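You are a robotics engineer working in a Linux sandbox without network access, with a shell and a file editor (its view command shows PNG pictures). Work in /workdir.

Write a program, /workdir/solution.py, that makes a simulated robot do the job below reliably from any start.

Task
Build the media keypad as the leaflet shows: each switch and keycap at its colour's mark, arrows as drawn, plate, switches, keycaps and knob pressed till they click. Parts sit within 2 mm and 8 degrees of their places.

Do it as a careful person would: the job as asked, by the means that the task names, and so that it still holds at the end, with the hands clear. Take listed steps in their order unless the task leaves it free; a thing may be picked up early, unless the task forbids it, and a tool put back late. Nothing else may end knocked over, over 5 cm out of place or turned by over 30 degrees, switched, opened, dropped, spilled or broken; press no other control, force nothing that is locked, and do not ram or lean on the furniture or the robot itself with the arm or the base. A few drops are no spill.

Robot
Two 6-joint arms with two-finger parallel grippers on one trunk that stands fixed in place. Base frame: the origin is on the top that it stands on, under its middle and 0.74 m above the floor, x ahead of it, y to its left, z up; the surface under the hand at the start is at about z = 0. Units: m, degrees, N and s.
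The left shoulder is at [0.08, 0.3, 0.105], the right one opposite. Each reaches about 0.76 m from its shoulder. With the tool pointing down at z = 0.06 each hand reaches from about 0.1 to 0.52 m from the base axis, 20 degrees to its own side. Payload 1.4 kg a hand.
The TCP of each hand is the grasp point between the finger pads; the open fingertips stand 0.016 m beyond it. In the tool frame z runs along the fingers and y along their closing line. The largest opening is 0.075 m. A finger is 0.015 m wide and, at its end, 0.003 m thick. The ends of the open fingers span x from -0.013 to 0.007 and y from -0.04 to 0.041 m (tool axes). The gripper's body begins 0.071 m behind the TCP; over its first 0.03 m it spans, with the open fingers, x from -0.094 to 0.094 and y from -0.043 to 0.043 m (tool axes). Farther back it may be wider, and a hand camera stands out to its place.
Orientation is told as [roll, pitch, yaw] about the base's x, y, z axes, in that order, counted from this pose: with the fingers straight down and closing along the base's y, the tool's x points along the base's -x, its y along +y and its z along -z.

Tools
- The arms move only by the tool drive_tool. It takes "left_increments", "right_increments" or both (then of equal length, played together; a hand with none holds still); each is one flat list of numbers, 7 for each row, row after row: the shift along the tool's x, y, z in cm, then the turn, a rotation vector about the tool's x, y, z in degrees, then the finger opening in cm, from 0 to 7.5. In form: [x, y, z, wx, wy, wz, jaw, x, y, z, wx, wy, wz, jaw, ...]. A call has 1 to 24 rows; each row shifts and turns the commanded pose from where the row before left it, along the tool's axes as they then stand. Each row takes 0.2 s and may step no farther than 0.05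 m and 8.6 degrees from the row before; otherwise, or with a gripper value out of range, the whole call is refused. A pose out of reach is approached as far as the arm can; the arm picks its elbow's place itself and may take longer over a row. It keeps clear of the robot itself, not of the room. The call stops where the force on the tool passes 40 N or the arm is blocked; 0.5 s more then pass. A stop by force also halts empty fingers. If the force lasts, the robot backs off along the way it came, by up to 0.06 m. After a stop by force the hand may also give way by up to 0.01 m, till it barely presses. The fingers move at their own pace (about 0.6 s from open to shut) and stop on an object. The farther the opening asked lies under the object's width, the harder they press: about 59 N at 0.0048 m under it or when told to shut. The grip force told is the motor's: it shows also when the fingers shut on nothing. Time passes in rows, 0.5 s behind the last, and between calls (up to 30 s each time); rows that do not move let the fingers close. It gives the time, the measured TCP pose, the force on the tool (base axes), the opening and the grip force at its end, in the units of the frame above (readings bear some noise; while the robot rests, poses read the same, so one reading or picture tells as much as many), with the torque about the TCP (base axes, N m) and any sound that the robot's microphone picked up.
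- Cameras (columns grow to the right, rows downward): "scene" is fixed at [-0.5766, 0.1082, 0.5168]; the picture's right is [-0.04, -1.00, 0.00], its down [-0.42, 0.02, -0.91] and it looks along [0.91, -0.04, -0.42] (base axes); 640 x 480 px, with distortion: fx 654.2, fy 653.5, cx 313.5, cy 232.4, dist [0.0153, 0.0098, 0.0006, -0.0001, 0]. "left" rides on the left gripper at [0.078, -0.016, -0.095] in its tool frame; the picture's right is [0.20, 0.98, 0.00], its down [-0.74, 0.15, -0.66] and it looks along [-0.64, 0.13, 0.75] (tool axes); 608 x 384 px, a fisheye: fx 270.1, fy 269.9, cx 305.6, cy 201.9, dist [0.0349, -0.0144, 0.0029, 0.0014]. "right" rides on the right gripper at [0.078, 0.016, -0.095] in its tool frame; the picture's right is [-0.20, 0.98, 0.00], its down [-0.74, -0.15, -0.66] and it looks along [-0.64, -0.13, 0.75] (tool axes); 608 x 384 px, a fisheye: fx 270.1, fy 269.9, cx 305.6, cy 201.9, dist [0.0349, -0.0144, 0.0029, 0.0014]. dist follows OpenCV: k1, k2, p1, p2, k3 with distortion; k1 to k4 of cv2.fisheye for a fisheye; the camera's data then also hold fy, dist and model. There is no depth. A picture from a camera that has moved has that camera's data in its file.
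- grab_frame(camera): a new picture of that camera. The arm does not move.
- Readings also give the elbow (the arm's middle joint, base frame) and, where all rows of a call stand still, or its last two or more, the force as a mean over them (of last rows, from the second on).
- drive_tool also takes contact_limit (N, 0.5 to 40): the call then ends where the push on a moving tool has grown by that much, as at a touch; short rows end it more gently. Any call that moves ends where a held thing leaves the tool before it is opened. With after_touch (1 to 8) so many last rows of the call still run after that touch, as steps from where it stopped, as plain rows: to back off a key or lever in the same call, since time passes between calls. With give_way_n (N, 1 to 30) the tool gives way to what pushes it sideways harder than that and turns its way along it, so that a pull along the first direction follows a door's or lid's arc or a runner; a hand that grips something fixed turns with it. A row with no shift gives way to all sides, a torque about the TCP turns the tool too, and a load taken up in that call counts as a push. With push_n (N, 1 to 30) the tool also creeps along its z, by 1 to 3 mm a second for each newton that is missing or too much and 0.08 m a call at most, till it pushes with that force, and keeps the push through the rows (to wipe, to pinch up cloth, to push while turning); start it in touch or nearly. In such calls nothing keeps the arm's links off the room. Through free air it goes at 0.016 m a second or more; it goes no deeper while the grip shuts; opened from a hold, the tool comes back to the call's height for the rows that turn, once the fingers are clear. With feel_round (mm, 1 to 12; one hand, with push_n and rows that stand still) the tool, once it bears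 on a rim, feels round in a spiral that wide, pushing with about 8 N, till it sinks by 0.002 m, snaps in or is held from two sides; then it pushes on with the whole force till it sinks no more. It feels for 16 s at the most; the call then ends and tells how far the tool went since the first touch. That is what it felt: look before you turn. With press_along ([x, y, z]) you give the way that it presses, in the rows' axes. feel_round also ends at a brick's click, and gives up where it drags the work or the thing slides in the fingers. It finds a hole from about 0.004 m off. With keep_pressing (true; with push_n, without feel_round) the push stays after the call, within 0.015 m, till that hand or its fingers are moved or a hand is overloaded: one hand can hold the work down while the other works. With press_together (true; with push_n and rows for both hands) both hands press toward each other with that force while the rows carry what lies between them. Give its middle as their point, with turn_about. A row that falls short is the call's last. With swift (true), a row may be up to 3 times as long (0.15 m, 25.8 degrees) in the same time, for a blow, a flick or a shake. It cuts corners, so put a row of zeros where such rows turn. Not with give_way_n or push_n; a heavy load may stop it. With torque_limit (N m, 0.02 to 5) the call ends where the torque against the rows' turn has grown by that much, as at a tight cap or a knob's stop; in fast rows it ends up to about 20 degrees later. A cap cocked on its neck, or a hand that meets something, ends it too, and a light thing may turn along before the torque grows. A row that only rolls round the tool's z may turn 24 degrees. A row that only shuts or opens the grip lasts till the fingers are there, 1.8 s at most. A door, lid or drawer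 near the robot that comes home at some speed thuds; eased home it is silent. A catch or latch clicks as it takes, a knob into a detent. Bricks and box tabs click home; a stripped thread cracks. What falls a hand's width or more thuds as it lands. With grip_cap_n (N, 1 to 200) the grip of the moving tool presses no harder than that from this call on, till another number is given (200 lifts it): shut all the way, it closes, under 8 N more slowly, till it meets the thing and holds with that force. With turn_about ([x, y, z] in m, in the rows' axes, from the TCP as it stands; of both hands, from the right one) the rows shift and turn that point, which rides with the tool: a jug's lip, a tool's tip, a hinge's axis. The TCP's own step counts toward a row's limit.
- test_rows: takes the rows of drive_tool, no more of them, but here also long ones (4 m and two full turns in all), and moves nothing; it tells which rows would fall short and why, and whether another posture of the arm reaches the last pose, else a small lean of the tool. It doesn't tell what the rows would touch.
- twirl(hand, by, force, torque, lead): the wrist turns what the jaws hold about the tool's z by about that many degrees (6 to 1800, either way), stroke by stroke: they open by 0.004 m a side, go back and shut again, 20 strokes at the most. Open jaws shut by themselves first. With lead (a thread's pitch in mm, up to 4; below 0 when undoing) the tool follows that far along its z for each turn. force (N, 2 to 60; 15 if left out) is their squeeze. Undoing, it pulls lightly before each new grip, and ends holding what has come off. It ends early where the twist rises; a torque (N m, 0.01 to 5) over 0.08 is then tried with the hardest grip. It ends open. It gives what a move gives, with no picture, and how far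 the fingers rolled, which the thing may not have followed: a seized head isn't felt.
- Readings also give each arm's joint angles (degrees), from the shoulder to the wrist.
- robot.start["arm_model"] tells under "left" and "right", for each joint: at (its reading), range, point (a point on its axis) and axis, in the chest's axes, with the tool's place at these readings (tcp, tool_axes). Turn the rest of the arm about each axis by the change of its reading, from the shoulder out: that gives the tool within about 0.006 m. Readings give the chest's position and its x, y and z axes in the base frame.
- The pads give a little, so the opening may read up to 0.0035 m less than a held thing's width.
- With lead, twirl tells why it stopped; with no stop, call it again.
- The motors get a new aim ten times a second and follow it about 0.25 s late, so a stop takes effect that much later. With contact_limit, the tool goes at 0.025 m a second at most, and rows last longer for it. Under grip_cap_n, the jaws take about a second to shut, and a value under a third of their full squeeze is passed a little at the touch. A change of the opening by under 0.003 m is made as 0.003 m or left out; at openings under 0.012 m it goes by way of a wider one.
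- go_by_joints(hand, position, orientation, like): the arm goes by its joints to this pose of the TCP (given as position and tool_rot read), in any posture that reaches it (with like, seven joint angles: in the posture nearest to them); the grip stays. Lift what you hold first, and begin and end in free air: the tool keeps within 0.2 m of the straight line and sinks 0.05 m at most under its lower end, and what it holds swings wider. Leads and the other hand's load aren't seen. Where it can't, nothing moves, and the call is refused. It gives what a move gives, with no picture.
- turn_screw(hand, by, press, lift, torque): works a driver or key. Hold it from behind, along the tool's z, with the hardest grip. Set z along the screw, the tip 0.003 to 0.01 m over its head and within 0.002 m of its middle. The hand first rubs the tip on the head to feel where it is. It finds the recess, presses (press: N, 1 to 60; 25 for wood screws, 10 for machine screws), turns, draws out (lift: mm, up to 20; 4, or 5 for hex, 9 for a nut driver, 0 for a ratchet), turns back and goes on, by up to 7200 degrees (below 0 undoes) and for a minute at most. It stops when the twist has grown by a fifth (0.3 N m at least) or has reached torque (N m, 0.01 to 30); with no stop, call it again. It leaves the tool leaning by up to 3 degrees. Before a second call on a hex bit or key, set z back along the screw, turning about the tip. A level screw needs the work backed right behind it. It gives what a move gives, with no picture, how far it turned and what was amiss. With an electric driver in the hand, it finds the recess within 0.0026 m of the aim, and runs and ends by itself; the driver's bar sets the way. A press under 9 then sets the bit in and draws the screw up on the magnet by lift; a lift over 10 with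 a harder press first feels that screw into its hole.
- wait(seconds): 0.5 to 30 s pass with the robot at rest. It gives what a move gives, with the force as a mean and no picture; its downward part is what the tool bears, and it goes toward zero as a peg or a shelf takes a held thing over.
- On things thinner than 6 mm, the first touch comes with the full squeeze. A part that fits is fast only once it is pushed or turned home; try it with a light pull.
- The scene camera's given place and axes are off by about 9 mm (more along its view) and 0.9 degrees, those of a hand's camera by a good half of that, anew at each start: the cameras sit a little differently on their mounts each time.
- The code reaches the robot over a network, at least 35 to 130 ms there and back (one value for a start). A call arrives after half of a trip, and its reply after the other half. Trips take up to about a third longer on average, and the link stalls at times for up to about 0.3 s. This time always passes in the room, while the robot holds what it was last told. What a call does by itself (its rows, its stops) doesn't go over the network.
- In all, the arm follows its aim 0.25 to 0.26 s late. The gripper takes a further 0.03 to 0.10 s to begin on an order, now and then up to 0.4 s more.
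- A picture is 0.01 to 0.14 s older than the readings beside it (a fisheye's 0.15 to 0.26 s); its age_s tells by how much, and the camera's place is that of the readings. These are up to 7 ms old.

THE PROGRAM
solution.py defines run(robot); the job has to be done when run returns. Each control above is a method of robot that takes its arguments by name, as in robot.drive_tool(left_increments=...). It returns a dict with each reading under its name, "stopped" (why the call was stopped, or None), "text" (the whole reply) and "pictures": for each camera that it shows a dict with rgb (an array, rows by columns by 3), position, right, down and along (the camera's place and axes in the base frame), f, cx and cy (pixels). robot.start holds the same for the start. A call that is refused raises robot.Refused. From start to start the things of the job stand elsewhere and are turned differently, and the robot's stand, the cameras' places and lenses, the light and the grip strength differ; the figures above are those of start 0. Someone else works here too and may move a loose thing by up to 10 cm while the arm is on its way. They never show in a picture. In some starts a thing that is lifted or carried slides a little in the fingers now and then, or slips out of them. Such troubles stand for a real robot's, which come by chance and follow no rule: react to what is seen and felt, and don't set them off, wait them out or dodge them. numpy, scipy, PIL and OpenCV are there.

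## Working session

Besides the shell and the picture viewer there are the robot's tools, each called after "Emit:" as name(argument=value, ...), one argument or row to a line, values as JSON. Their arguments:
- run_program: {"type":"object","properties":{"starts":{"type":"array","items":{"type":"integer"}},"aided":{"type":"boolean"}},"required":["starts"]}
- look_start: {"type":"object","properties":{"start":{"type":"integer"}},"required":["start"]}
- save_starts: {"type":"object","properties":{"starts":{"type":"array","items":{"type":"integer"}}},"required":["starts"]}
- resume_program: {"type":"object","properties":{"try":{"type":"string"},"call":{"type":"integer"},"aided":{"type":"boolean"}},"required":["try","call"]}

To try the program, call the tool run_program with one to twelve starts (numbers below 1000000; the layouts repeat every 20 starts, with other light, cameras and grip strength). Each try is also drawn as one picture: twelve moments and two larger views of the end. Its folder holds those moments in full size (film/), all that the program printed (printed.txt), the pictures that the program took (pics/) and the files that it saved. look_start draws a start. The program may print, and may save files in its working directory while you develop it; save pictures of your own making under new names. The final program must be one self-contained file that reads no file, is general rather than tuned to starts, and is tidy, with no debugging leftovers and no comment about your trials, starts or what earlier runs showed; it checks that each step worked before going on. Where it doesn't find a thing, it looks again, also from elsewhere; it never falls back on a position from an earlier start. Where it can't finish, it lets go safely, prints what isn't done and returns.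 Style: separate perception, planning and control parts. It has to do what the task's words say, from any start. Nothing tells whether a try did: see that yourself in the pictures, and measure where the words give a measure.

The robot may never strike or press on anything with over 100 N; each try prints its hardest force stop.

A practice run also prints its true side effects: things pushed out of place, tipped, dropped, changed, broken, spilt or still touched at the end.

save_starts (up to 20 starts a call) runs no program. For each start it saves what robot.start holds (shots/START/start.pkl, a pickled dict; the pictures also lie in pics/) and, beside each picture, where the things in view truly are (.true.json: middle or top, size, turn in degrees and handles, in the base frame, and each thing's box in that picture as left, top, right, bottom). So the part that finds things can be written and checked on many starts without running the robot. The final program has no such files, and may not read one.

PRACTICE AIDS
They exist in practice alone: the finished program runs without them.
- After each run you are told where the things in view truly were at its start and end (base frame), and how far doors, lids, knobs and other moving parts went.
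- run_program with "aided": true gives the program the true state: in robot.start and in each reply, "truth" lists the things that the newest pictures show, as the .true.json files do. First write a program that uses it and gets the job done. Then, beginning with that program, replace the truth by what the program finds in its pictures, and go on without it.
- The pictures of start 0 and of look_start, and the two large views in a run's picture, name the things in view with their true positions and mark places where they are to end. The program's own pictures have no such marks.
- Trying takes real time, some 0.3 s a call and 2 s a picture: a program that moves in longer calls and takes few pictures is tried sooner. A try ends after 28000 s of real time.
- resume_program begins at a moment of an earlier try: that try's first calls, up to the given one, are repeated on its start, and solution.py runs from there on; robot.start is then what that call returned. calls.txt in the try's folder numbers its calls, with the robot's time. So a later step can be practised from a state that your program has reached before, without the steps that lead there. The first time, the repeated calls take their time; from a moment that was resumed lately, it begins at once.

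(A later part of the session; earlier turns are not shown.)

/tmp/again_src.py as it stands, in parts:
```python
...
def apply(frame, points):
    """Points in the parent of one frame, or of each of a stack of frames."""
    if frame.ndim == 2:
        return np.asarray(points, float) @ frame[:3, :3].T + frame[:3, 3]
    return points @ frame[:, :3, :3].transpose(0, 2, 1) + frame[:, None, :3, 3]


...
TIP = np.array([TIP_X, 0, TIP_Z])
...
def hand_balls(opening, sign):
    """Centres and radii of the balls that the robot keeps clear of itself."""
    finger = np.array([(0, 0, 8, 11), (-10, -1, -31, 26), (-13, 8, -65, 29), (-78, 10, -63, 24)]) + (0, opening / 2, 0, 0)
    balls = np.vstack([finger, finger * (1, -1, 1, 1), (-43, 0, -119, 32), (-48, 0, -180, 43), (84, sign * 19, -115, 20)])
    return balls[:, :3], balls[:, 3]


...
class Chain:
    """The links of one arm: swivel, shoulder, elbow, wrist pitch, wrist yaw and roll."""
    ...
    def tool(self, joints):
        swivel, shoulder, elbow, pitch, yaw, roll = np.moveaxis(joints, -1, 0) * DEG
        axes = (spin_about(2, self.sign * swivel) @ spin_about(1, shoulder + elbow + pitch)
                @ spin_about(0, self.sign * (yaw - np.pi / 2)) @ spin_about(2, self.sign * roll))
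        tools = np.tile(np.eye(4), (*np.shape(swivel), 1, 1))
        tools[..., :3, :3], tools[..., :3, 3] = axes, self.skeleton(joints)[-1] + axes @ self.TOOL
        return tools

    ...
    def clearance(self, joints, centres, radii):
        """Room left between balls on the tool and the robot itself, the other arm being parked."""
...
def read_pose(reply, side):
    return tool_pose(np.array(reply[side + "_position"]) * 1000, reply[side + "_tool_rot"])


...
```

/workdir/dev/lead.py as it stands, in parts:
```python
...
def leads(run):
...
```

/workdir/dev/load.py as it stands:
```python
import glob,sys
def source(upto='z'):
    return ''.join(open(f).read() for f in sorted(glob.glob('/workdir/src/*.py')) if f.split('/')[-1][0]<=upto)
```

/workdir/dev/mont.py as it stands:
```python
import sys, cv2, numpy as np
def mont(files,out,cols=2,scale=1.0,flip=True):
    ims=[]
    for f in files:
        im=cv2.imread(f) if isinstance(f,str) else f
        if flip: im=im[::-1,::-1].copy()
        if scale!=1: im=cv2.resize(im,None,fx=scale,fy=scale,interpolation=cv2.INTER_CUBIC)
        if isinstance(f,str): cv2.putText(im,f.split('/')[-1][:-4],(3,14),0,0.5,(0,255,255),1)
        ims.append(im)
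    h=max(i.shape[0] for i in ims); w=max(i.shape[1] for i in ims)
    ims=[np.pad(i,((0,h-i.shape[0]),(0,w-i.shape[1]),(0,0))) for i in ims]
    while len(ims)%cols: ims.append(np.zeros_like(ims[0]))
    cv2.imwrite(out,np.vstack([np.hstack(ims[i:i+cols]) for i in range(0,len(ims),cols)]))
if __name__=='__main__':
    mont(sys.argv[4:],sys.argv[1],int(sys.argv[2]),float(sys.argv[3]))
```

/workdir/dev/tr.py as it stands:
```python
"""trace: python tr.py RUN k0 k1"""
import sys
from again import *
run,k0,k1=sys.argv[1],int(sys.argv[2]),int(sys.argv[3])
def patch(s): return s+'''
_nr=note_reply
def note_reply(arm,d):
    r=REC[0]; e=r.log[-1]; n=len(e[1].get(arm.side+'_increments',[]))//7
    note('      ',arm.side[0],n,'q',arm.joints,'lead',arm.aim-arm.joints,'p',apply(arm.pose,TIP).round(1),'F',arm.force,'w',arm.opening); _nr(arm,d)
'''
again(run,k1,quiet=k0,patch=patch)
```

```bash
cd /workdir; cat src/c_view.py src/d_belief.py
```

```text
# ======================================================================================
# Perception: pictures and the fitting of shapes to them
# ======================================================================================

HUES = {"red": (1.0, 0.16, 0.14), "yellow": (1.0, 0.72, 0.05), "green": (0.2, 1.0, 0.35),
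        "blue": (0.15, 0.42, 1.0), "purple": (0.6, 0.22, 1.0), "board": (0.2, 1.0, 0.45),
        "brass": (1.0, 0.7, 0.1)}
CHROMA = {tone: unit(np.array(rgb) - np.mean(rgb)) for tone, rgb in HUES.items()}
TONES = [*HUES, "white", "black", "steel", "finger", None]
NOTHING = TONES.index(None)


def contrast(inner, outer):
    """Weights on red, green and blue that give more on the inner tone than on the outer one."""
    grey = np.full(3, 0.58)
    if inner in CHROMA or outer in CHROMA:
        weights = CHROMA.get(inner, 0) - CHROMA.get(outer, 0)
        return unit(weights + 0.7 * grey * ((inner == "white") - (outer == "white")))
    rank = {"black": 0, "finger": 1, None: 2, "steel": 2, "white": 3}
    return grey * np.sign(rank[inner] - rank[outer])


CONTRAST = np.array([[contrast(inner, outer) for outer in TONES] for inner in TONES])


class View:
    """A picture of a hand's fisheye camera, down to the row where the gripper's body begins."""

    def __init__(self, picture):
        self.rgb = picture["rgb"].astype(np.float32)
        self.focal = np.array([picture["f"], picture["fy"]])
        self.centre = np.array([picture["cx"], picture["cy"]])
        self.lens = np.r_[np.array(picture["dist"])[::-1], 1.0]
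        self.size = np.array([self.rgb.shape[1], self.centre[1] + 0.38 * self.focal[1]])

    def project(self, points):
        radius = np.hypot(points[..., 0], points[..., 1]) + 1e-12
        angle = np.arctan2(radius, points[..., 2])
        scale = angle * np.polyval(self.lens, angle ** 2) / radius
        return points[..., :2] * scale[..., None] * self.focal + self.centre

    def rays(self, pixels):
        flat = (np.asarray(pixels, float) - self.centre) / self.focal
        bent = np.linalg.norm(flat, axis=-1, keepdims=True) + 1e-12
        angle = bent
        for _ in range(6):
            angle = bent / np.polyval(self.lens, angle ** 2)
        return np.concatenate([flat * np.sin(angle) / bent, np.cos(angle)], -1)

    def shows(self, pixels, margin=4):
        within = np.linalg.norm((pixels - self.centre) / self.focal, axis=-1) < 1.08
        return within & ((pixels > margin) & (pixels < self.size - 1 - margin)).all(-1)

    def sample(self, pixels, image=None):
        pixels = pixels.astype(np.float32)
        image = self.rgb if image is None else image
        return cv2.remap(image, pixels[..., 0], pixels[..., 1], cv2.INTER_CUBIC)


class SceneView(View):
    """A picture of the fixed camera, whose lens bends too little to matter here."""

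    def __init__(self, picture):
        super().__init__(picture)
        self.size = np.array(self.rgb.shape[1::-1])

    def project(self, points):
        return points[..., :2] / points[..., 2:].clip(1) * self.focal + self.centre


def camera_pose(picture):
    axes = Rotation.from_matrix(np.array([picture[key] for key in ("right", "down", "along")]).T)
    return pose(np.array(picture["position"]) * 1000, axes.as_matrix())


def cast(scene, rays):
    """Follows rays from the camera into a scene of (solids, pose). Gives depth, tone and entry."""
    depth = np.full(len(rays), np.inf)
    tone = np.full(len(rays), NOTHING)
    entry = np.full(len(rays), -1)
    for index, (solids, frame) in enumerate(scene):
        eye, local = inverse(frame)[:3, 3], rays @ frame[:3, :3]
        for solid in solids:
            found = solid.depth(eye, local)
            nearer = found < depth
            depth[nearer], tone[nearer], entry[nearer] = found[nearer], TONES.index(solid.tone), index
    return depth, tone, entry


class Outline:
    """The points of a shape at which a picture should show a clean step from one tone to another."""

    CLEAR = 1.8

    def __init__(self, view, solids, frame, others=()):
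        self.view = view
        parts = [solid.edge_points() for solid in solids]
        points, pieces = (np.vstack(part) for part in zip(*parts))
        own = np.concatenate([np.full(len(p), TONES.index(s.tone)) for s, (p, _) in zip(solids, parts)])
        seen = apply(frame, points)
        across = unit(np.cross(seen, pieces @ frame[:3, :3].T))
        scene = [(solids, frame), *others]
        index = np.flatnonzero(view.shows(view.project(seen)))

        def tones(reach):
            return [cast(scene, unit(unit(seen[index]) + side * reach * across[index]))[1] for side in (-1, 1)]

        low, high = tones(2e-5)
        step = (low != high) & ((low == own[index]) | (high == own[index]))
        index, low, high = index[step], low[step], high[step]
        wide_low, wide_high = tones(self.CLEAR / view.focal[0])
        clean = (wide_low == low) & (wide_high == high) & CONTRAST[low, high].any(1)
        self.index, self.low, self.high = index[clean], low[clean], high[clean]
        self.points, self.pieces = points[self.index], pieces[self.index]
        self.weights = CONTRAST[self.high, self.low]

    def __len__(self):
        return len(self.points)

    def place(self, frame):
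        """Pixels, their normals toward the second tone, lengths, and movement per twist of the shape."""
        seen = apply(frame, self.points)
        pieces = self.pieces @ frame[:3, :3].T
        pixels = self.view.project(seen)
        slopes = np.stack([self.view.project(seen + 0.01 * axis) - pixels for axis in (X, Y, Z)], -1) / 0.01
        along = np.einsum("nij,nj->ni", slopes, pieces)
        normals = unit(along)[:, ::-1] * (-1, 1)
        pull = np.einsum("ni,nij->nj", normals, slopes)
        jacobian = np.c_[pull, np.cross(seen - frame[:3, 3], pull)]
        return pixels, normals, np.linalg.norm(along, axis=1), jacobian

    def across(self, pixels, normals, offsets):
        """Colours at these offsets along each normal."""
        line = pixels[:, None] + offsets[:, None] * normals[:, None]
        aside = 0.8 * normals[:, None, ::-1] * (-1, 1)
        return sum(self.view.sample(line + k * aside) for k in (-1, 0, 1)) / 3

    def adapt(self, pixels, normals):
        """Turns the weights toward the steps that the picture shows, since shadows drain colours."""
        colours = self.across(pixels, normals, np.array([-2.2, -1.4, 1.4, 2.2]))
        steps = (colours[:, 2:] - colours[:, :2]).mean(1)
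        usual = CONTRAST[self.high, self.low]
        expected = (steps * usual).sum(1)
        self.weights = unit(steps + 3 * usual * expected.clip(0)[:, None])

    def search(self, pixels, normals, reach):
        """Looks along each normal for the step. Gives its offset in pixels and its strength."""
        offsets = np.arange(-reach - 1.25, reach + 1.26, 0.25)
        profile = np.einsum("nsc,nc->ns", self.across(pixels, normals, offsets), self.weights)
        steps, offsets = profile[:, 6:] - profile[:, :-6], offsets[3:-3]
        before, here, after = steps[:, :-4], steps[:, 2:-2], steps[:, 4:]
        peaks = np.where((here >= before) & (here >= after), here, 0)
        best = np.argmax(np.sqrt(peaks.clip(0)) * np.exp(-0.5 * (offsets[2:-2] / (0.8 * reach)) ** 2), 1)
        before, here, after, strength = (a[np.arange(len(best)), best] for a in (before, here, after, peaks))
        fine = 0.25 * (after - before) / np.maximum(2 * here - before - after, 1e-6)
        return offsets[2:-2][best] + fine.clip(-0.5, 0.5), strength.clip(0)


class Fit:
    """A shape's pose in a camera's frame, fitted to the picture from a guess with a covariance."""

    def __init__(self, view, solids, guess, covariance, others=(), start=None, reaches=(4, 3, 2, 1.8, 1.5, 1.5)):
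        self.pose = guess if start is None else start
        self.information, self.gradient = np.zeros((6, 6)), np.zeros(6)
        self.support = self.length = 0.0
        prior = np.linalg.inv(covariance + spread(1e-3, 1e-3))
        for stage, reach in enumerate(reaches):
            if stage in (0, 2):
                self.outline = Outline(view, solids, self.pose, others)
            if len(self.outline) < 6:
                self.support = self.length = 0.0
                return
            self._step(reach, prior, twist_between(guess, self.pose))

    def _step(self, reach, prior, drift):
        pixels, normals, lengths, jacobian = self.outline.place(self.pose)
        lengths = lengths.clip(0, 5)
        if reach < 2:
            self.outline.adapt(pixels, normals)
        offsets, strength = self.outline.search(pixels, normals, reach)
        trust = lengths / 3 / (0.15 ** 2 + (3.0 / (strength + 1e-3)) ** 2) * (strength > 5)
        twist = np.zeros(6)
        for scale in np.geomspace(reach, reach / 4, 5):
            weights = trust / (1 + ((offsets - jacobian @ twist) / scale) ** 2) ** 2 * min(1, 2.25 / reach ** 2)
            self.information = jacobian.T @ (weights[:, None] * jacobian)
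            twist = np.linalg.solve(self.information + prior, jacobian.T @ (weights * offsets) - prior @ drift)
        self.misses = offsets - jacobian @ twist
        self.gradient = jacobian.T @ (weights * self.misses)
        self.agrees = (np.abs(self.misses) < 0.7) & (strength > 6)
        self.length = lengths.sum()
        self.support = lengths[self.agrees].sum() / self.length
        self.pose = moved(self.pose, twist)


SCATTER = np.vstack([np.zeros(6), np.random.default_rng(0).standard_normal((1499, 6))])


def hunt(view, solids, guess, covariance, others=()):
    """Coarse to fine search for the pose, within a covariance, whose outline meets the most steps."""
    outline = Outline(view, solids, guess, others)
    if len(outline) < 6:
        return guess
    _, normals, _, jacobian = outline.place(guess)
    root = np.linalg.cholesky(covariance + spread(1e-3, 1e-3))
    width = np.sqrt(((jacobian @ root) ** 2).sum(1).mean())
    few = slice(None, None, 1 + len(outline) // 90)
    while width > 1.0:
        reach = max(1.2, 0.25 * width)
        image = cv2.GaussianBlur(view.rgb, (0, 0), 0.6 * reach)
        twists = 1.3 * SCATTER @ root.T
        levers = outline.points[few] @ guess[:3, :3].T
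        pixels = view.project(guess[:3, 3] + levers + twists[:, None, :3] + np.cross(twists[:, None, 3:], levers))
        across = reach * normals[few]
        steps = ((view.sample(pixels + across, image) - view.sample(pixels - across, image)) * outline.weights[few]).sum(-1)
        scores = (steps / (np.abs(steps) + 15) * view.shows(pixels)).mean(1) - 0.002 * (SCATTER ** 2).sum(1)
        guess = moved(guess, twists[scores.argmax()])
        root, width = 0.35 * root, 0.35 * width
    return guess


# ======================================================================================
# Perception: what is believed about the arms and the parts
# ======================================================================================


def tool_pose(position, angles):
    return pose(position, Rotation.from_euler("xyz", angles, degrees=True).as_matrix() @ POINTING_DOWN)


def read_pose(reply, side):
    return tool_pose(np.array(reply[side + "_position"]) * 1000, reply[side + "_tool_rot"])


def read_joints(reply, side, chain):
    """The joint readings, sharpened by the pose reading since both are rounded."""
    joints = np.delete(reply[side + "_joint angles"], 2)
    slopes, trust = chain.slopes(joints), np.linalg.inv(spread(0.06, 0.04))
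    miss = twist_between(chain.tool(joints), read_pose(reply, side))
    return joints + np.linalg.solve(slopes.T @ trust @ slopes + np.eye(6) / 0.03 ** 2, slopes.T @ trust @ miss)


class Belief:
    """One Kalman filter over the arms' errors and the parts' poses. Each member owns a block of it."""

    def __init__(self):
        self.members = []
        self.covariance = np.zeros((0, 0))

    def join(self, member, covariance):
        size = len(self.covariance)
        member.block = np.arange(size, size + len(covariance))
        self.members.append(member)
        self.covariance = np.pad(self.covariance, (0, len(covariance)))
        self.loosen(member.block, covariance)

    def blank(self):
        return np.zeros((6, len(self.covariance)))

    def loosen(self, block, covariance):
        self.covariance[np.ix_(block, block)] += covariance

    def replace(self, block, jacobian, covariance):
        """Makes a block a linear function of the whole state, plus noise."""
        change = np.eye(len(self.covariance))
        change[block] = jacobian
        self.covariance = change @ self.covariance @ change.T
        self.loosen(block, covariance)

    def doubt(self, jacobian):
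        return jacobian @ self.covariance @ jacobian.T

    def learn(self, jacobian, information, gradient):
        """Takes in a measurement of jacobian @ state, given as information and information @ miss."""
        gain = self.covariance @ jacobian.T @ np.linalg.inv(np.eye(len(jacobian)) + information @ self.doubt(jacobian))
        change = gain @ gradient
        self.covariance = self.covariance - gain @ information @ jacobian @ self.covariance
        self.covariance = (self.covariance + self.covariance.T) / 2
        for member in self.members:
            member.correct(change[member.block])


class Hand:
    """Where a hand and its camera truly are, given what the motors read.

    Its state is an offset and a gain for each joint, the play of the swivel, the twist of the
    arm's foot, a wobble for what these leave unexplained near the present posture, and the
    camera's seat on the tool.
    """

    USUAL = np.array([0, 40, 90, 55, 90, 0.0])
    WOBBLE = spread(0.5, 0.15)
    PLAY = 0.15

    def __init__(self, belief, side, start):
        self.belief, self.side, self.chain = belief, side, Chain(side)
        self.joints = read_joints(start, side, self.chain)
        self.opening = start[side + "_grip_width"] * 1000
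        self.fingers = fingers_shape(self.opening)
        picture = start["pictures"][side]
        self.view = View(picture)
        self.seat = inverse(read_pose(start, side)) @ camera_pose(picture)
        self.errors = np.r_[0, 0.6, np.zeros(10), self.PLAY, np.zeros(4), -0.6 * DEG, 0]
        self.wobble = np.zeros(6)
        self.slack = 0.0
        joint_doubt = np.diag(np.r_[1, 0.5, 0.5, 2.5, 2, 2.5, np.full(6, 0.004), 0.02] ** 2)
        belief.join(self, block_diag(joint_doubt, spread(40, 0.6), self.WOBBLE, spread(5, 0.35)))
        self.wobble_block, self.seat_block = self.block[19:25], self.block[25:]
        self._anchor()

    def _anchor(self):
        """However the joints err, the fingertips start out within some millimetres of where they are read."""
        information = np.eye(3) / 3 ** 2
        miss = twist_between(self.pose, self.chain.tool(self.joints))[:3]
        self.belief.learn(self.jacobian()[:3], information, information @ miss)

    def correct(self, change):
        self.errors += change[:19]
        self.wobble += change[19:25]
        self.seat = moved(self.seat, change[25:])

    def read(self, reply):
        before, self.joints = self.joints, read_joints(reply, self.side, self.chain)
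        opening = reply[self.side + "_grip_width"] * 1000
        if abs(opening - self.opening) > 0.15:
            self.opening, self.fingers = opening, fingers_shape(opening)
        distance, angle = gap(self.chain.tool(before), self.chain.tool(self.joints))
        if distance > 0.25 or angle > 0.15:
            self.slack = np.clip(self.slack - (self.joints[0] - before[0]) / self.PLAY, -1, 1)
            keep = np.exp(-0.03 - distance / 200 - angle / 60)
            self.wobble *= keep
            fade = self.belief.blank()
            fade[:, self.wobble_block] = keep * np.eye(6)
            self.belief.replace(self.wobble_block, fade, (1 - keep ** 2) * self.WOBBLE)

    def _foot_error(self, errors):
        return moved(pose(self.chain.foot), errors[13:]) @ pose(-self.chain.foot)

    def _true_pose(self, joints, errors):
        joints = joints + errors[:6] + errors[6:12] * (joints - self.USUAL)
        joints[0] += errors[12] * self.slack
        return moved(self._foot_error(errors) @ self.chain.tool(joints), self.wobble)

    @property
    def pose(self):
        return self._true_pose(self.joints, self.errors)

    @property
    def camera(self):
        return self.pose @ self.seat

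    def tools_at(self, joints):
        """Where the tool would truly be at these readings."""
        return self._foot_error(self.errors) @ self.chain.tool(joints + self.errors[:6] + self.errors[6:12] * (joints - self.USUAL))

    def joints_for(self, tools):
        """What the joints should read for the tool to be truly at a pose."""
        joints = self.chain.joints(inverse(self._foot_error(self.errors)) @ tools)
        return self.USUAL + (joints - self.errors[:6] - self.USUAL) / (1 + self.errors[6:12])

    def joints_near(self, tool, point, free=(0, 1, 2, 3, 4, 5)):
        """The same for a pose close by. With four free joints, only a point's place and the yaw are met."""
        joints, free = self.joints.copy(), list(free)
        rows = [0, 1, 2, 5] if len(free) == 4 else slice(None)
        for _ in range(3):
            miss = twist_between(self._true_pose(joints, self.errors) @ pose(point), tool @ pose(point))
            joints[free] += np.linalg.solve(self.chain.slopes(joints, point)[rows][:, free], miss[rows])
        return joints

    def jacobian(self):
        """The tool's twist per change of the state."""
        here, jacobian = self.pose, self.belief.blank()
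        for index, nudge in zip(self.block, 1e-4 * np.eye(19)):
            jacobian[:, index] = twist_between(here, self._true_pose(self.joints, self.errors + nudge)) / 1e-4
        jacobian[:, self.wobble_block] = np.eye(6)
        return jacobian

    def doubt(self):
        """By how many degrees the tool may be turned from where it is believed to point."""
        return np.sqrt(np.diag(self.belief.doubt(self.jacobian()))[3:].mean()) / DEG

    def riding(self, frame, block):
        """Pose and Jacobian in the room of a frame that rides on the tool."""
        tool = self.pose
        jacobian = carried_twist(tool[:3, :3] @ frame[:3, 3]) @ self.jacobian()
        jacobian[:, block] = twist_axes(tool[:3, :3])
        return tool @ frame, jacobian


def relative(base, other):
    """Pose and Jacobian of one frame in another, from those of both in the room."""
    (base_pose, base_jacobian), (other_pose, other_jacobian) = base, other
    difference = other_jacobian - carried_twist(other_pose[:3, 3] - base_pose[:3, 3]) @ base_jacobian
    return inverse(base_pose) @ other_pose, twist_axes(base_pose[:3, :3].T) @ difference


class Part:
    """A part of the keypad. Its frame is told in the room, or in the tool of the hand that holds it."""

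    def __init__(self, belief, design):
        self.belief, self.design, self.name = belief, design, design.name
        self.frame = self.holder = self.pinch = self.last_seen = None
        self.solids = design.solids
        self.points = np.vstack([solid.vertices for solid in self.solids])
        self.radius = np.linalg.norm(self.points, axis=1).max()
        self.large = self.radius > 50
        self.has_arrow = not self.large and len(design.turns) == 1
        self.votes = np.zeros(4)    # for the quarter turns at which its arrow may point
        self.lenience = 0.0         # how much worse than usual a picture may match it and still be taken for it
        self.tampings = 0
        belief.join(self, np.zeros((6, 6)))

    def correct(self, change):
        if self.frame is not None:
            self.frame = moved(self.frame, change)

    @property
    def pose(self):
        return self.holder.pose @ self.frame if self.holder else self.frame

    def contour(self):
        """A coarse grid of points over the box around it."""
        spans = zip(self.points.min(0), self.points.max(0))
        return np.array(list(itertools.product(*(np.linspace(low, high, int((high - low) / 25) + 2) for low, high in spans))))

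    def located(self):
        if self.holder:
            return self.holder.riding(self.frame, self.block)
        jacobian = self.belief.blank()
        jacobian[:, self.block] = np.eye(6)
        return self.frame, jacobian

    def alternatives(self):
        """How it may have moved since it was last seen, the usual first: each a rarity, a frame and a covariance."""
        if not self.holder:
            yield 0, self.frame, np.zeros((6, 6))
            yield 0.13, self.frame, spread((3, 3, 1), (0.5, 0.5, 2) if self.large else (4, 4, 8))
            if self.large:
                yield 0.22, self.frame, spread((14, 14, 3), (1, 1, 5))
            return
        for rarity, angle in ((0, 0), (0.13, 0), (0.2, -15), (0.2, 15), (0.22, -30), (0.22, 30)):
            frame = shift(*TIP) @ turn(Y, angle) @ shift(*-TIP) @ self.frame
            slide = spread((1.8, 0.3, 1.8), (1.5, 6, 1.5)) if rarity else spread((0.15, 0.03, 0.15), (0.1, 0.5, 0.1))
            pivot = carried_twist(frame[:3, 3] - TIP)
            yield rarity, frame, pivot @ slide @ pivot.T

    def strays(self, frame):
        """Whether a frame in the tool would have the part too far from where it was pinched to be still held."""
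        return np.linalg.norm(apply(frame, self.pinch) - TIP) > 5 + self.radius / 8

    def put(self, frame, covariance):
        self.frame, self.holder, self.votes = frame, None, np.zeros(4)
        self.belief.replace(self.block, self.belief.blank(), covariance)

    def vote(self, scores):
        """Turns the frame to where most pictures so far have shown the arrow."""
        self.votes += scores
        best = self.votes.argmax()
        self.frame, self.votes = self.frame @ turn(Z, 90 * best), np.roll(self.votes, -best)
        if self.holder:
            self.pinch = apply(turn(Z, -90 * best), self.pinch)

    def pass_to(self, hand, covariance):
        """Tells the part in another hand's frame, or in the room's."""
        place = self.located()
        self.frame, jacobian = relative((hand.pose, hand.jacobian()), place) if hand else place
        self.holder = hand
        self.belief.replace(self.block, jacobian, covariance)

    def grip(self, hand, grasp):
        """Passes the part to a hand whose pads have centred it and squared it up."""
        self.pass_to(hand, spread((0.4, 2, 0.4), (2, 2, 4)))
        self.pinch, self.tampings = apply(grasp, TIP), 0
        miss = twist_between(self.frame, inverse(grasp))
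        miss[1] = -apply(self.frame, self.pinch)[1]
        jacobian = self.belief.blank()
        jacobian[:, self.block] = np.eye(6)
        jacobian[1, self.block] = carried_twist(self.frame[:3, :3] @ self.pinch)[1]
        information = np.diag([0, 1 / 0.3, 0, 1 / (1.5 * DEG), 0, 1 / DEG]) ** 2
        self.belief.learn(jacobian, information, information @ miss)

    def loosen(self, shifts, turns):
        self.belief.loosen(self.block, spread(shifts, turns))

    def forget(self):
        self.last_seen, self.frame, self.holder = self.pose[:3, 3], None, None

    def take_on(self, part, frame):
        """Makes a mounted part a piece of this one. A large part covers what lies below, except the pins."""
        if part.large:
            self.solids = [solid.placed(np.eye(4), solid.step if solid.tone == "brass" else None) for solid in self.solids]
        self.solids = self.solids + [solid.placed(frame, solid.step) for solid in part.solids]
```

```bash
cd /workdir; cat dev/pk.py; cat dev/n.sh; dev/n.sh 020_start65 480 620 | head -80
```

```text
"""pictures of calls: python pk.py RUN cols scale k1 k2 ..."""
import sys,pickle,cv2,numpy as np
from mont import mont
L=pickle.load(open(f'/workdir/runs/{sys.argv[1]}/rec.pkl','rb')); ims=[]
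for k in map(int,sys.argv[4:]):
    for c,p in L[k][2]['pictures'].items():
        im=cv2.imdecode(p['rgb'],-1)[:,:,::-1]
        if c=='scene': continue
        im=im[::-1,::-1].copy(); cv2.putText(im,f'{k} {c}',(3,14),0,.5,(0,255,255),1); ims.append(im)
mont(ims,'/workdir/v/a.png',int(sys.argv[2]),float(sys.argv[3]),flip=False)
#!/bin/bash
# n.sh RUN k0 k1 [extra exclude pattern]
awk -v a=$2 -v b=$3 '{k=substr($1,2)+0} k>=a&&k<=b' /workdir/runs/$1/notes.txt | grep -v "${4:-fit \|route\|press\|guess\|arrow\|viewpoint}" | sed 's/  */ /g; s/key switch/sw/; s/keycap/cap/; s/circuit //; s/switch plate/plate/; s/keypad case/case/' | cut -c1-170
[481 677] LEAFLET (array([ 531., -111.]), -3, 'centre', array([ 627., -116.])) 257.27 | true [ 617. -113. 133.] yaw -92 tilt 0
[485 685] FOUND yellow sw [ 206.2 -150.9 2.1] yaw 22 tilt 3 | true [ 208. -151. 9.] yaw -159 tilt 0
[485 685] leg yellow sw right cost 0.86 0.02 tilt 0.0 to [ 391.15 -164.24 14.7 ] SEAT
[498 701] GRIP yellow sw 13.5 [-0.24 -0.3 0.11]
[501 703] HELD yellow sw 13.5 [-0.5 -0.2 0.4 0.3 -0.6 0.5]
[501 703] leg yellow sw right cost 0.79 0.0 tilt 0.61 to [ 391.29 -164.18 14.6 ] SEAT
[515 720] TRY yellow sw [0. 0.] True [ 0.7 0. 0.9 0.1 -0.9 -0.1] F [-1.4 -1.5 1.5]
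[517 722] TEXT None heard: snap
[523 727] SEATED yellow sw (True, True) [-0.2 0.6 -0.5 1.4 1.3 0.1] [ 392. -164. 23.] yaw 99 tilt 0
[523 727] leg green sw right cost 43.24 25.08 tilt 45.0 to [ 367.87 -168.1 14.7 ] SEAT
[538 743] HITCH the hand does not get down to the green sw
[538 743] leg green sw right cost 56.55 38.39 tilt 45.0 to [ 367.93 -168.11 14.7 ] SEAT
[552 758] HITCH the hand does not get down to the green sw
[552 758] leg green sw right cost 67.96 49.81 tilt 45.0 to [ 367.95 -168.13 14.7 ] SEAT
[571 781] HITCH the hand does not get down to the green sw
[571 781] leg green sw right cost 77.0 56.79 tilt 30.0 to [300. 0. 1.03] STOPOVER
[573 788] TEXT None right hand out of reach, approached as far as the arm can: row 22 (row 22: the arm would meet the robot's body; short by 0.004 m and 1.0 degrees)
[574 789] HITCH the right arm was stopped on its way
[596 826] FOUND green sw [ 138.4 -328.7 1.5] yaw -10 tilt 1 | true [ 140. -328. 9.] yaw 170 tilt 0
[596 826] leg green sw right cost 85.34 64.47 tilt 30.0 to [300. 0. 0.] STOPOVER
[597 832] TEXT None right hand out of reach, approached as far as the arm can: row 18 (row 18: the arm would meet the robot's body; short by 0.004 m and 2.0 degrees)
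[598 833] HITCH the right arm was stopped on its way
[604 842] FOUND green sw [ 138.7 -328.3 1.6] yaw 79 tilt 2 | true [ 140. -328. 9.] yaw 170 tilt 0
[604 842] leg green sw right cost 88.57 65.21 tilt 45.0 to [ 220. -160. 0.] STOPOVER
[620 861] HITCH the hand does not get down to the green sw
[620 861] leg green sw right cost 94.46 75.1 tilt 15.0 to [300. 0. 0.] STOPOVER
```

```bash
cd /workdir/dev; python pk.py 020_start65 2 1.3 528 531 534 604; python tr.py 020_start65 526 538 | cut -c1-200
```

```text
DIVERGED at 202 drive_tool grab_frame
cpu 36 calls 202
```

View /workdir/v/a.png

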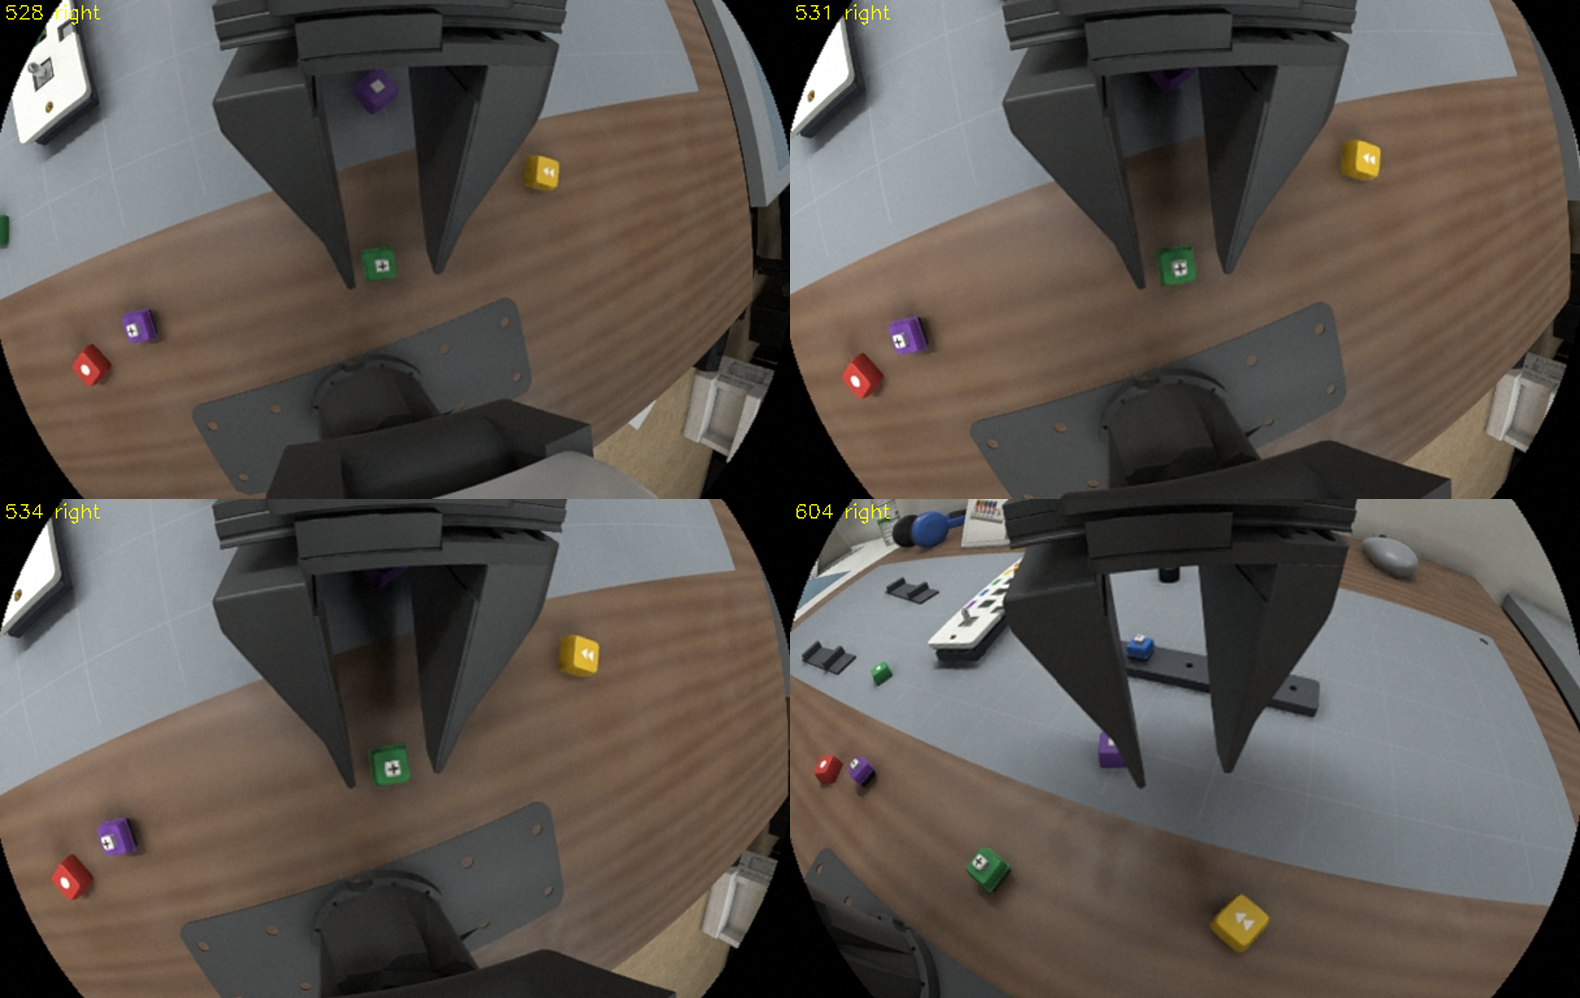

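```bash
cd /workdir/dev; cat tr.py; cat again.py; cat lead.py; ls ../runs/020_start65 ../runs/020_start65/film
```

```text
"""trace: python tr.py RUN k0 k1"""
import sys
from again import *
run,k0,k1=sys.argv[1],int(sys.argv[2]),int(sys.argv[3])
def patch(s): return s+'''
_nr=note_reply
def note_reply(arm,d):
    r=REC[0]; e=r.log[-1]; n=len(e[1].get(arm.side+'_increments',[]))//7
    note('      ',arm.side[0],n,'q',arm.joints,'lead',arm.aim-arm.joints,'p',apply(arm.pose,TIP).round(1),'F',arm.force,'w',arm.opening); _nr(arm,d)
'''
again(run,k1,quiet=k0,patch=patch)
"""replays a recorded run offline: again(run, upto, current=False, quiet=0) -> namespace"""
import pickle,sys,os,cv2,numpy as np
class Stop(BaseException): pass
class Replay:
    offline=True
    class Refused(Exception): pass
    def __init__(s,run,upto=None):
        s.L=pickle.load(open(f'/workdir/runs/{run}/rec.pkl','rb')); s.k=0; s.upto=upto or len(s.L)-1; s.start=s.get(0)
    def get(s,k):
        d=dict(s.L[k][2])
        if d.get('pictures'): d['pictures']={c:{**p,'rgb':cv2.imdecode(p['rgb'],-1)} for c,p in d['pictures'].items()}
        return d
    def __getattr__(s,name):
        def call(**kw):
            s.k+=1
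            if s.k>s.upto: raise Stop()
            if s.L[s.k][0]!=name: print('DIVERGED at',s.k,name,s.L[s.k][0]); raise Stop()
            if 'refused' in s.L[s.k][2]: raise s.Refused(s.L[s.k][2]['refused'])
            return s.get(s.k)
        return call
def again(run,upto=None,current=False,quiet=10**9,patch=None):
    N={'__name__':'x'}; src=open('/workdir/solution.py' if current else f'/workdir/runs/{run}/solution.py').read()
    if patch: src=patch(src)
    open('/tmp/again_src.py','w').write(src)
    exec(compile(src,'/tmp/again_src.py','exec'),N); exec(open('/workdir/dev/dbg.py').read(),N); N['QUIET'][0]=quiet
    try: N['run'](Replay(run,upto))
    except Stop: pass
    return N
def sheet(N,picks,half=(150,100),s=2,cols=3,out='/workdir/v/a.png',dots=True):
    ims=[]
    for k,pat in picks:
        F=[f for f in N['FITS'] if f[0]==k]; mine=[f for f in F if pat in f[1]]
        if not mine: print('no fit',k,pat); continue
        v=mine[0][2]; u,w=v.project(N['apply'](mine[0][3].pose,[0,0,8])).astype(int).clip(0,(607,383))
        im=N['show'](v,[f[3] for f in (F if dots=='all' else mine)] if dots else [],s,(u-half[0],w-half[1],u+half[0],w+half[1])); cv2.putText(im,f'{k} {mine[0][1]} {mine[0][3].support:.2f}',(3,14),0,.5,(0,255,255),1); ims.append(im)
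    N['tile'](ims,out,cols)
if __name__=='__main__':
    picks=eval(sys.argv[2]); N=again(sys.argv[1],max(k for k,_ in picks)); sheet(N,picks,**eval('dict(%s)'%(sys.argv[3] if len(sys.argv)>3 else '')))
"""aim - reading per joint over a run, from the recorded calls alone: python lead.py RUN [step]"""
import sys,pickle,numpy as np
from load import source
N={}; exec(source()+open('hooks.py').read().split('class Recorder')[0],N); globals().update(N)
def leads(run):
    L=pickle.load(open(f'/workdir/runs/{run}/rec.pkl','rb')); out={'left':[],'right':[]}
    cmd={s:read_pose(L[0][2],s) for s in out}
    for k,(name,kw,d) in enumerate(L[1:],1):
        if 'refused' in d: continue
        for s in out:
            ch=Chain(s)
            if name=='go_by_joints' and kw['hand']==s: cmd[s]=tool_pose(np.array(kw['position'])*1000,kw['orientation']); n=-1
            elif name=='drive_tool' and s+'_increments' in kw:
                rows=np.reshape(kw[s+'_increments'],(-1,7)); n=len(rows)
                for r in rows: cmd[s]=cmd[s]@pose(r[:3]*10,spin(r[3:6]*DEG))
                if d['stopped'] or 'out of reach' in d['text']: cmd[s]=read_pose(d,s); n=-2
            else: continue
            q=read_joints(d,s,ch); out[s].append(np.r_[k,n,q,ch.joints(cmd[s])-q])
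    return {s:np.array(v) for s,v in out.items()}
if __name__=='__main__':
    step=int(sys.argv[2]) if len(sys.argv)>2 else 20
    for s,a in leads(sys.argv[1]).items():
        print(s)
        for i in range(0,len(a),step): b=a[i:i+step]; print(int(b[0,0]),'sync' if (b[:,1]<0).any() else '    ',np.median(b[:,2:8],0).round(),np.median(b[:,8:],0))
../runs/020_start65:
calls.txt
film
film.png
notes.txt
pics
printed.txt
rec.pkl
solution.py

../runs/020_start65/film:
00_0s.png
01_40s.png
02_92s.png
03_141s.png
04_198s.png
05_311s.png
06_435s.png
07_670s.png
08_788s.png
09_922s.png
10_1140s.png
11_1319s.png
```

```bash
cd /workdir/dev; cat > raw.py <<'E'
"""raw readings: python raw.py RUN side k0 k1"""
import sys
from lead import *
run,s,k0,k1=sys.argv[1],sys.argv[2],int(sys.argv[3]),int(sys.argv[4])
L=pickle.load(open(f'/workdir/runs/{run}/rec.pkl','rb')); a=leads(run)[s]; ch=Chain(s)
np.set_printoptions(precision=1,suppress=True,linewidth=200)
for r in a[(a[:,0]>=k0)&(a[:,0]<=k1)]:
    d=L[int(r[0])][2]; t=ch.tool(r[2:8]); c,ra=hand_balls(d[s+'_grip_width']*1000,ch.sign)
    print(int(r[0]),int(r[1]),'q',r[2:8],'lead',r[8:],'tip',apply(t,TIP),'F',d[s+'_contact_force'],'w',round(d[s+'_grip_width']*1000,1),'cl',ch.clearance(r[None,2:8],c,ra))
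E
python raw.py 020_start65 right 524 554
```

```text
524 1 q [21.5 28.5 79.1 70.9 89.9  9.8] lead [ 0.1 -0.7 -0.2  0.2  0.  -0. ] tip [ 391.4 -161.2   63.2] F [1.8, 0.4, -0.1] w 29.4 cl [126.7]
525 12 q [-10.9  16.6 125.8  81.7  94.2  -0.4] lead [-0.4 -0.2 -0.1  0.7 -0.4 -0.5] tip [ 138.2 -329.    48.8] F [2.4, -0.5, 0.0] w 29.4 cl [0.5]
526 -1 q [-10.6  16.7 125.8  81.7  94.3  -0.4] lead [ 0.1 -0.2  0.1  0.   0.1  0. ] tip [ 138.3 -328.9   48.6] F [0.4, -1.3, 0.5] w 29.4 cl [0.4]
527 1 q [-10.6  16.7 125.7  81.7  94.3  -0.5] lead [ 0.1 -0.2  0.1 -0.   0.1  0.1] tip [ 138.3 -329.    48.7] F [-0.9, 0.9, 0.0] w 29.4 cl [0.4]
529 4 q [-12.4  21.  127.9  75.8  93.6  -2.5] lead [-0.3  0.2  0.2 -0.2 -0.4 -0.6] tip [ 135.6 -330.4   23.3] F [-0.1, 0.0, -0.3] w 29.4 cl [-0.6]
530 1 q [-12.4  21.  127.9  75.8  93.6  -2.5] lead [-0.2  0.2  0.2 -0.2 -0.4 -0.6] tip [ 135.5 -330.5   23.3] F [0.2, 0.3, 0.6] w 29.4 cl [-0.7]
532 2 q [-12.7  21.9 128.2  74.8  93.2  -3.2] lead [-0.3  0.8  0.5 -1.4 -0.1 -0.3] tip [ 135.5 -330.    18.7] F [-0.5, -0.2, 2.9] w 29.1 cl [-0.5]
533 1 q [-12.8  21.9 128.2  74.8  93.2  -3.2] lead [-0.2  0.8  0.5 -1.4 -0.1 -0.3] tip [ 135.5 -330.1   18.7] F [1.2, -1.0, 4.4] w 29.4 cl [-0.5]
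535 3 q [-12.9  22.1 128.1  74.8  93.2  -3.6] lead [-0.   1.2  0.3 -1.3 -0.1  0.3] tip [ 135.5 -330.5   18.5] F [0.4, -0.3, 4.7] w 29.4 cl [-0.4]
536 3 q [-12.9  22.4 127.9  75.2  93.1  -3.6] lead [-0.1  1.   0.5 -1.7  0.   0.2] tip [ 135.5 -330.2   19.3] F [0.0, -0.4, 4.8] w 29.4 cl [-0.2]
537 3 q [-13.1  22.9 127.5  75.6  93.   -3.8] lead [ 0.2  1.1  0.9 -1.9  0.1  0.4] tip [ 135.6 -330.4   20.1] F [1.8, -0.4, 8.1] w 29.1 cl [0.4]
538 3 q [-13.   23.5 127.1  76.2  92.9  -3.9] lead [ 0.1  1.3  1.3 -2.2  0.2  0.5] tip [ 135.7 -330.2   21.4] F [4.1, -1.9, 8.3] w 29.1 cl [0.8]
539 5 q [-12.7  17.4 124.3  85.1  92.9  -3.6] lead [-0.1 -0.4 -0.6  0.6  0.   0.2] tip [ 135.9 -329.2   60.1] F [-1.2, -1.3, -1.4] w 29.4 cl [-0.4]
540 12 q [-12.4  15.9 126.2  82.1  93.1  -3. ] lead [-0.4  0.8 -0.3  0.5  0.3 -0.4] tip [ 135. -329.   51.] F [1.6, 0.5, 0.0] w 29.4 cl [-2.2]
541 -1 q [-12.4  15.9 126.2  82.1  93.   -3.1] lead [-0.  -0.2 -0.  -0.1  0.1 -0.1] tip [ 134.8 -328.9   51. ] F [0.7, 0.0, -0.9] w 29.4 cl [-2.4]
542 1 q [-12.5  15.9 126.2  82.1  93.   -3.1] lead [ 0.  -0.2 -0.  -0.1  0.1 -0.1] tip [ 134.8 -328.9   51. ] F [0.0, 0.5, 0.5] w 29.4 cl [-2.4]
544 4 q [-13.   20.6 128.1  75.7  93.1  -3.5] lead [-0.1  0.5  0.1 -0.1  0.2 -0.5] tip [ 135.5 -330.3   23.3] F [0.8, 0.8, 1.4] w 29.4 cl [-1.3]
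545 1 q [-13.   20.6 128.1  75.8  93.1  -3.5] lead [-0.1  0.5  0.1 -0.2  0.2 -0.5] tip [ 135.5 -330.4   23.4] F [-0.4, 0.5, 0.4] w 29.4 cl [-1.3]
547 2 q [-13.1  21.8 128.2  74.4  93.2  -3.8] lead [-0.   0.9  0.4 -0.9  0.2 -0.2] tip [ 136.2 -331.1   17.1] F [-0.4, 1.2, 4.3] w 29.4 cl [-0.4]
548 1 q [-13.2  21.8 128.2  74.4  93.1  -3.8] lead [-0.   0.9  0.4 -1.   0.3 -0.2] tip [ 136.2 -331.    17.2] F [-0.5, 0.8, 4.0] w 29.4 cl [-0.4]
550 3 q [-13.1  22.  128.1  74.6  93.1  -3.8] lead [-0.   1.1  0.4 -1.2  0.1 -0.1] tip [ 136.3 -331.    17.6] F [1.2, 0.0, 4.4] w 29.4 cl [-0.1]
551 3 q [-13.1  22.6 127.6  75.3  93.   -3.8] lead [-0.1  1.   0.8 -1.7  0.3 -0.1] tip [ 136.5 -330.6   19.1] F [2.5, -0.5, 5.4] w 29.4 cl [0.5]
552 3 q [-13.2  23.2 127.2  75.7  93.   -4.1] lead [ 0.   1.5  1.2 -1.8  0.3  0.2] tip [ 136.6 -331.    20. ] F [1.7, -2.0, 8.6] w 29.1 cl [1.]
553 5 q [-12.9  17.4 124.2  84.5  92.8  -4.1] lead [-0.1 -0.6 -0.4  0.8  0.2  0.2] tip [ 137.8 -330.4   57.9] F [-0.3, -0.5, -1.2] w 29.4 cl [0.2]
554 20 q [-12.3  16.2 125.4  82.4  93.2  -3. ] lead [-0.4  0.4  0.4  0.3 -0.3 -0. ] tip [ 137.9 -329.7   51.6] F [0.0, 1.3, 1.0] w 29.4 cl [-0.6]
```

View /workdir/runs/020_start65/film/08_788s.png

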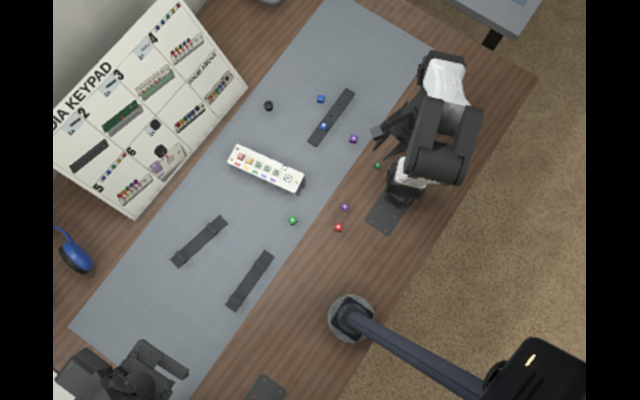

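```bash
cd /workdir/dev; grep -n "FOUND purple" ../runs/020_start65/notes.txt | cut -c1-170; cat > /tmp/a.py <<'E'
from lead import *
L=pickle.load(open('/workdir/runs/020_start65/rec.pkl','rb'))
np.set_printoptions(precision=1,suppress=True,linewidth=200)
for k in (528,534,549,604):
    for t in L[k][2].get('truth',[]):
        if 'purple' in t['name'] or 'green key s' in t['name']: print(k,t)
t=read_pose(L[533][2],'right'); print(t)
for p in ((-94,0,-71),(-94,43,-71),(-94,-43,-71),(-66,15,-54),(-86,15,-78),TIP): print(p,apply(t,np.array(p,float)))
E
PYTHONPATH=. python /tmp/a.py
```

```text
95:[117 182] FOUND purple key switch [ 145.8 -202.2    1.8] yaw -5 tilt 2 | true [ 148. -201.    9.] yaw 84 tilt 0
147:[169 242] FOUND purple keycap [ 222.4 -353.7    0.6] yaw 22 tilt 3 | true [ 224. -354.    6.] yaw 112 tilt 0Traceback (most recent call last):
  File "/tmp/a.py", line 1, in <module>
    from lead import *
  File "/workdir/dev/lead.py", line 4, in <module>
    N={}; exec(source()+open('hooks.py').read().split('class Recorder')[0],N); globals().update(N)
          ~~~~^^^^^^^^^^^^^^^^^^^^^^^^^^^^^^^^^^^^^^^^^^^^^^^^^^^^^^^^^^^^^^^
  File "<string>", line 10, in <module>
ModuleNotFoundError: No module named 'cv2'
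```

```bash
cd /workdir/dev; echo $PYTHONPATH; cp /tmp/a.py t_a.py; python t_a.py
```

```text
528 {'name': 'green key switch', 'centre': [0.14, -0.328, 0.009], 'size': [0.016, 0.016, 0.019], 'yaw': 170.0, 'tilt': 0, 'foot_top_z': [0.0, 0.019]}
528 {'name': 'purple key switch', 'centre': [0.148, -0.201, 0.009], 'size': [0.016, 0.016, 0.019], 'yaw': 84.0, 'tilt': 0, 'foot_top_z': [0.0, 0.019]}
528 {'name': 'purple keycap', 'centre': [0.224, -0.354, 0.006], 'size': [0.018, 0.018, 0.012], 'yaw': 112.0, 'tilt': 0, 'foot_top_z': [0.0, 0.012]}
534 {'name': 'green key switch', 'centre': [0.14, -0.328, 0.009], 'size': [0.016, 0.016, 0.019], 'yaw': 170.0, 'tilt': 0, 'foot_top_z': [0.0, 0.019]}
534 {'name': 'purple key switch', 'centre': [0.148, -0.201, 0.009], 'size': [0.016, 0.016, 0.019], 'yaw': 84.0, 'tilt': 0, 'foot_top_z': [0.0, 0.019]}
534 {'name': 'purple keycap', 'centre': [0.224, -0.354, 0.006], 'size': [0.018, 0.018, 0.012], 'yaw': 112.0, 'tilt': 0, 'foot_top_z': [0.0, 0.012]}
549 {'name': 'green key switch', 'centre': [0.14, -0.328, 0.009], 'size': [0.016, 0.016, 0.019], 'yaw': 170.0, 'tilt': 0, 'foot_top_z': [0.0, 0.019]}
549 {'name': 'purple key switch', 'centre': [0.148, -0.201, 0.009], 'size': [0.016, 0.016, 0.019], 'yaw': 84.0, 'tilt': 0, 'foot_top_z': [0.0, 0.019]}
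549 {'name': 'purple keycap', 'centre': [0.224, -0.354, 0.006], 'size': [0.018, 0.018, 0.012], 'yaw': 112.0, 'tilt': 0, 'foot_top_z': [0.0, 0.012]}
604 {'name': 'green key switch', 'centre': [0.14, -0.328, 0.009], 'size': [0.016, 0.016, 0.019], 'yaw': 170.0, 'tilt': 0, 'foot_top_z': [0.0, 0.019]}
604 {'name': 'purple key switch', 'centre': [0.148, -0.201, 0.009], 'size': [0.016, 0.016, 0.019], 'yaw': 84.0, 'tilt': 0, 'foot_top_z': [0.0, 0.019]}
604 {'name': 'purple keycap', 'centre': [0.224, -0.354, 0.006], 'size': [0.018, 0.018, 0.012], 'yaw': 112.0, 'tilt': 0, 'foot_top_z': [0.0, 0.012]}
[[  -0.7    0.1   -0.7  147.4]
 [   0.1    1.     0.1 -331.9]
 [   0.7    0.    -0.7   28.7]
 [   0.     0.     0.     1. ]]
(-94, 0, -71) [ 262.8 -348.9   12.4]
(-94, 43, -71) [ 269.1 -306.3   12.5]
(-94, -43, -71) [ 256.6 -391.4   12.4]
(-66, 15, -54) [ 233.5 -329.4   20.2]
(-86, 15, -78) [ 264.3 -333.9   23.1]
[ 1.5  0.  15.5] [ 135.5 -330.1   18.8]
```

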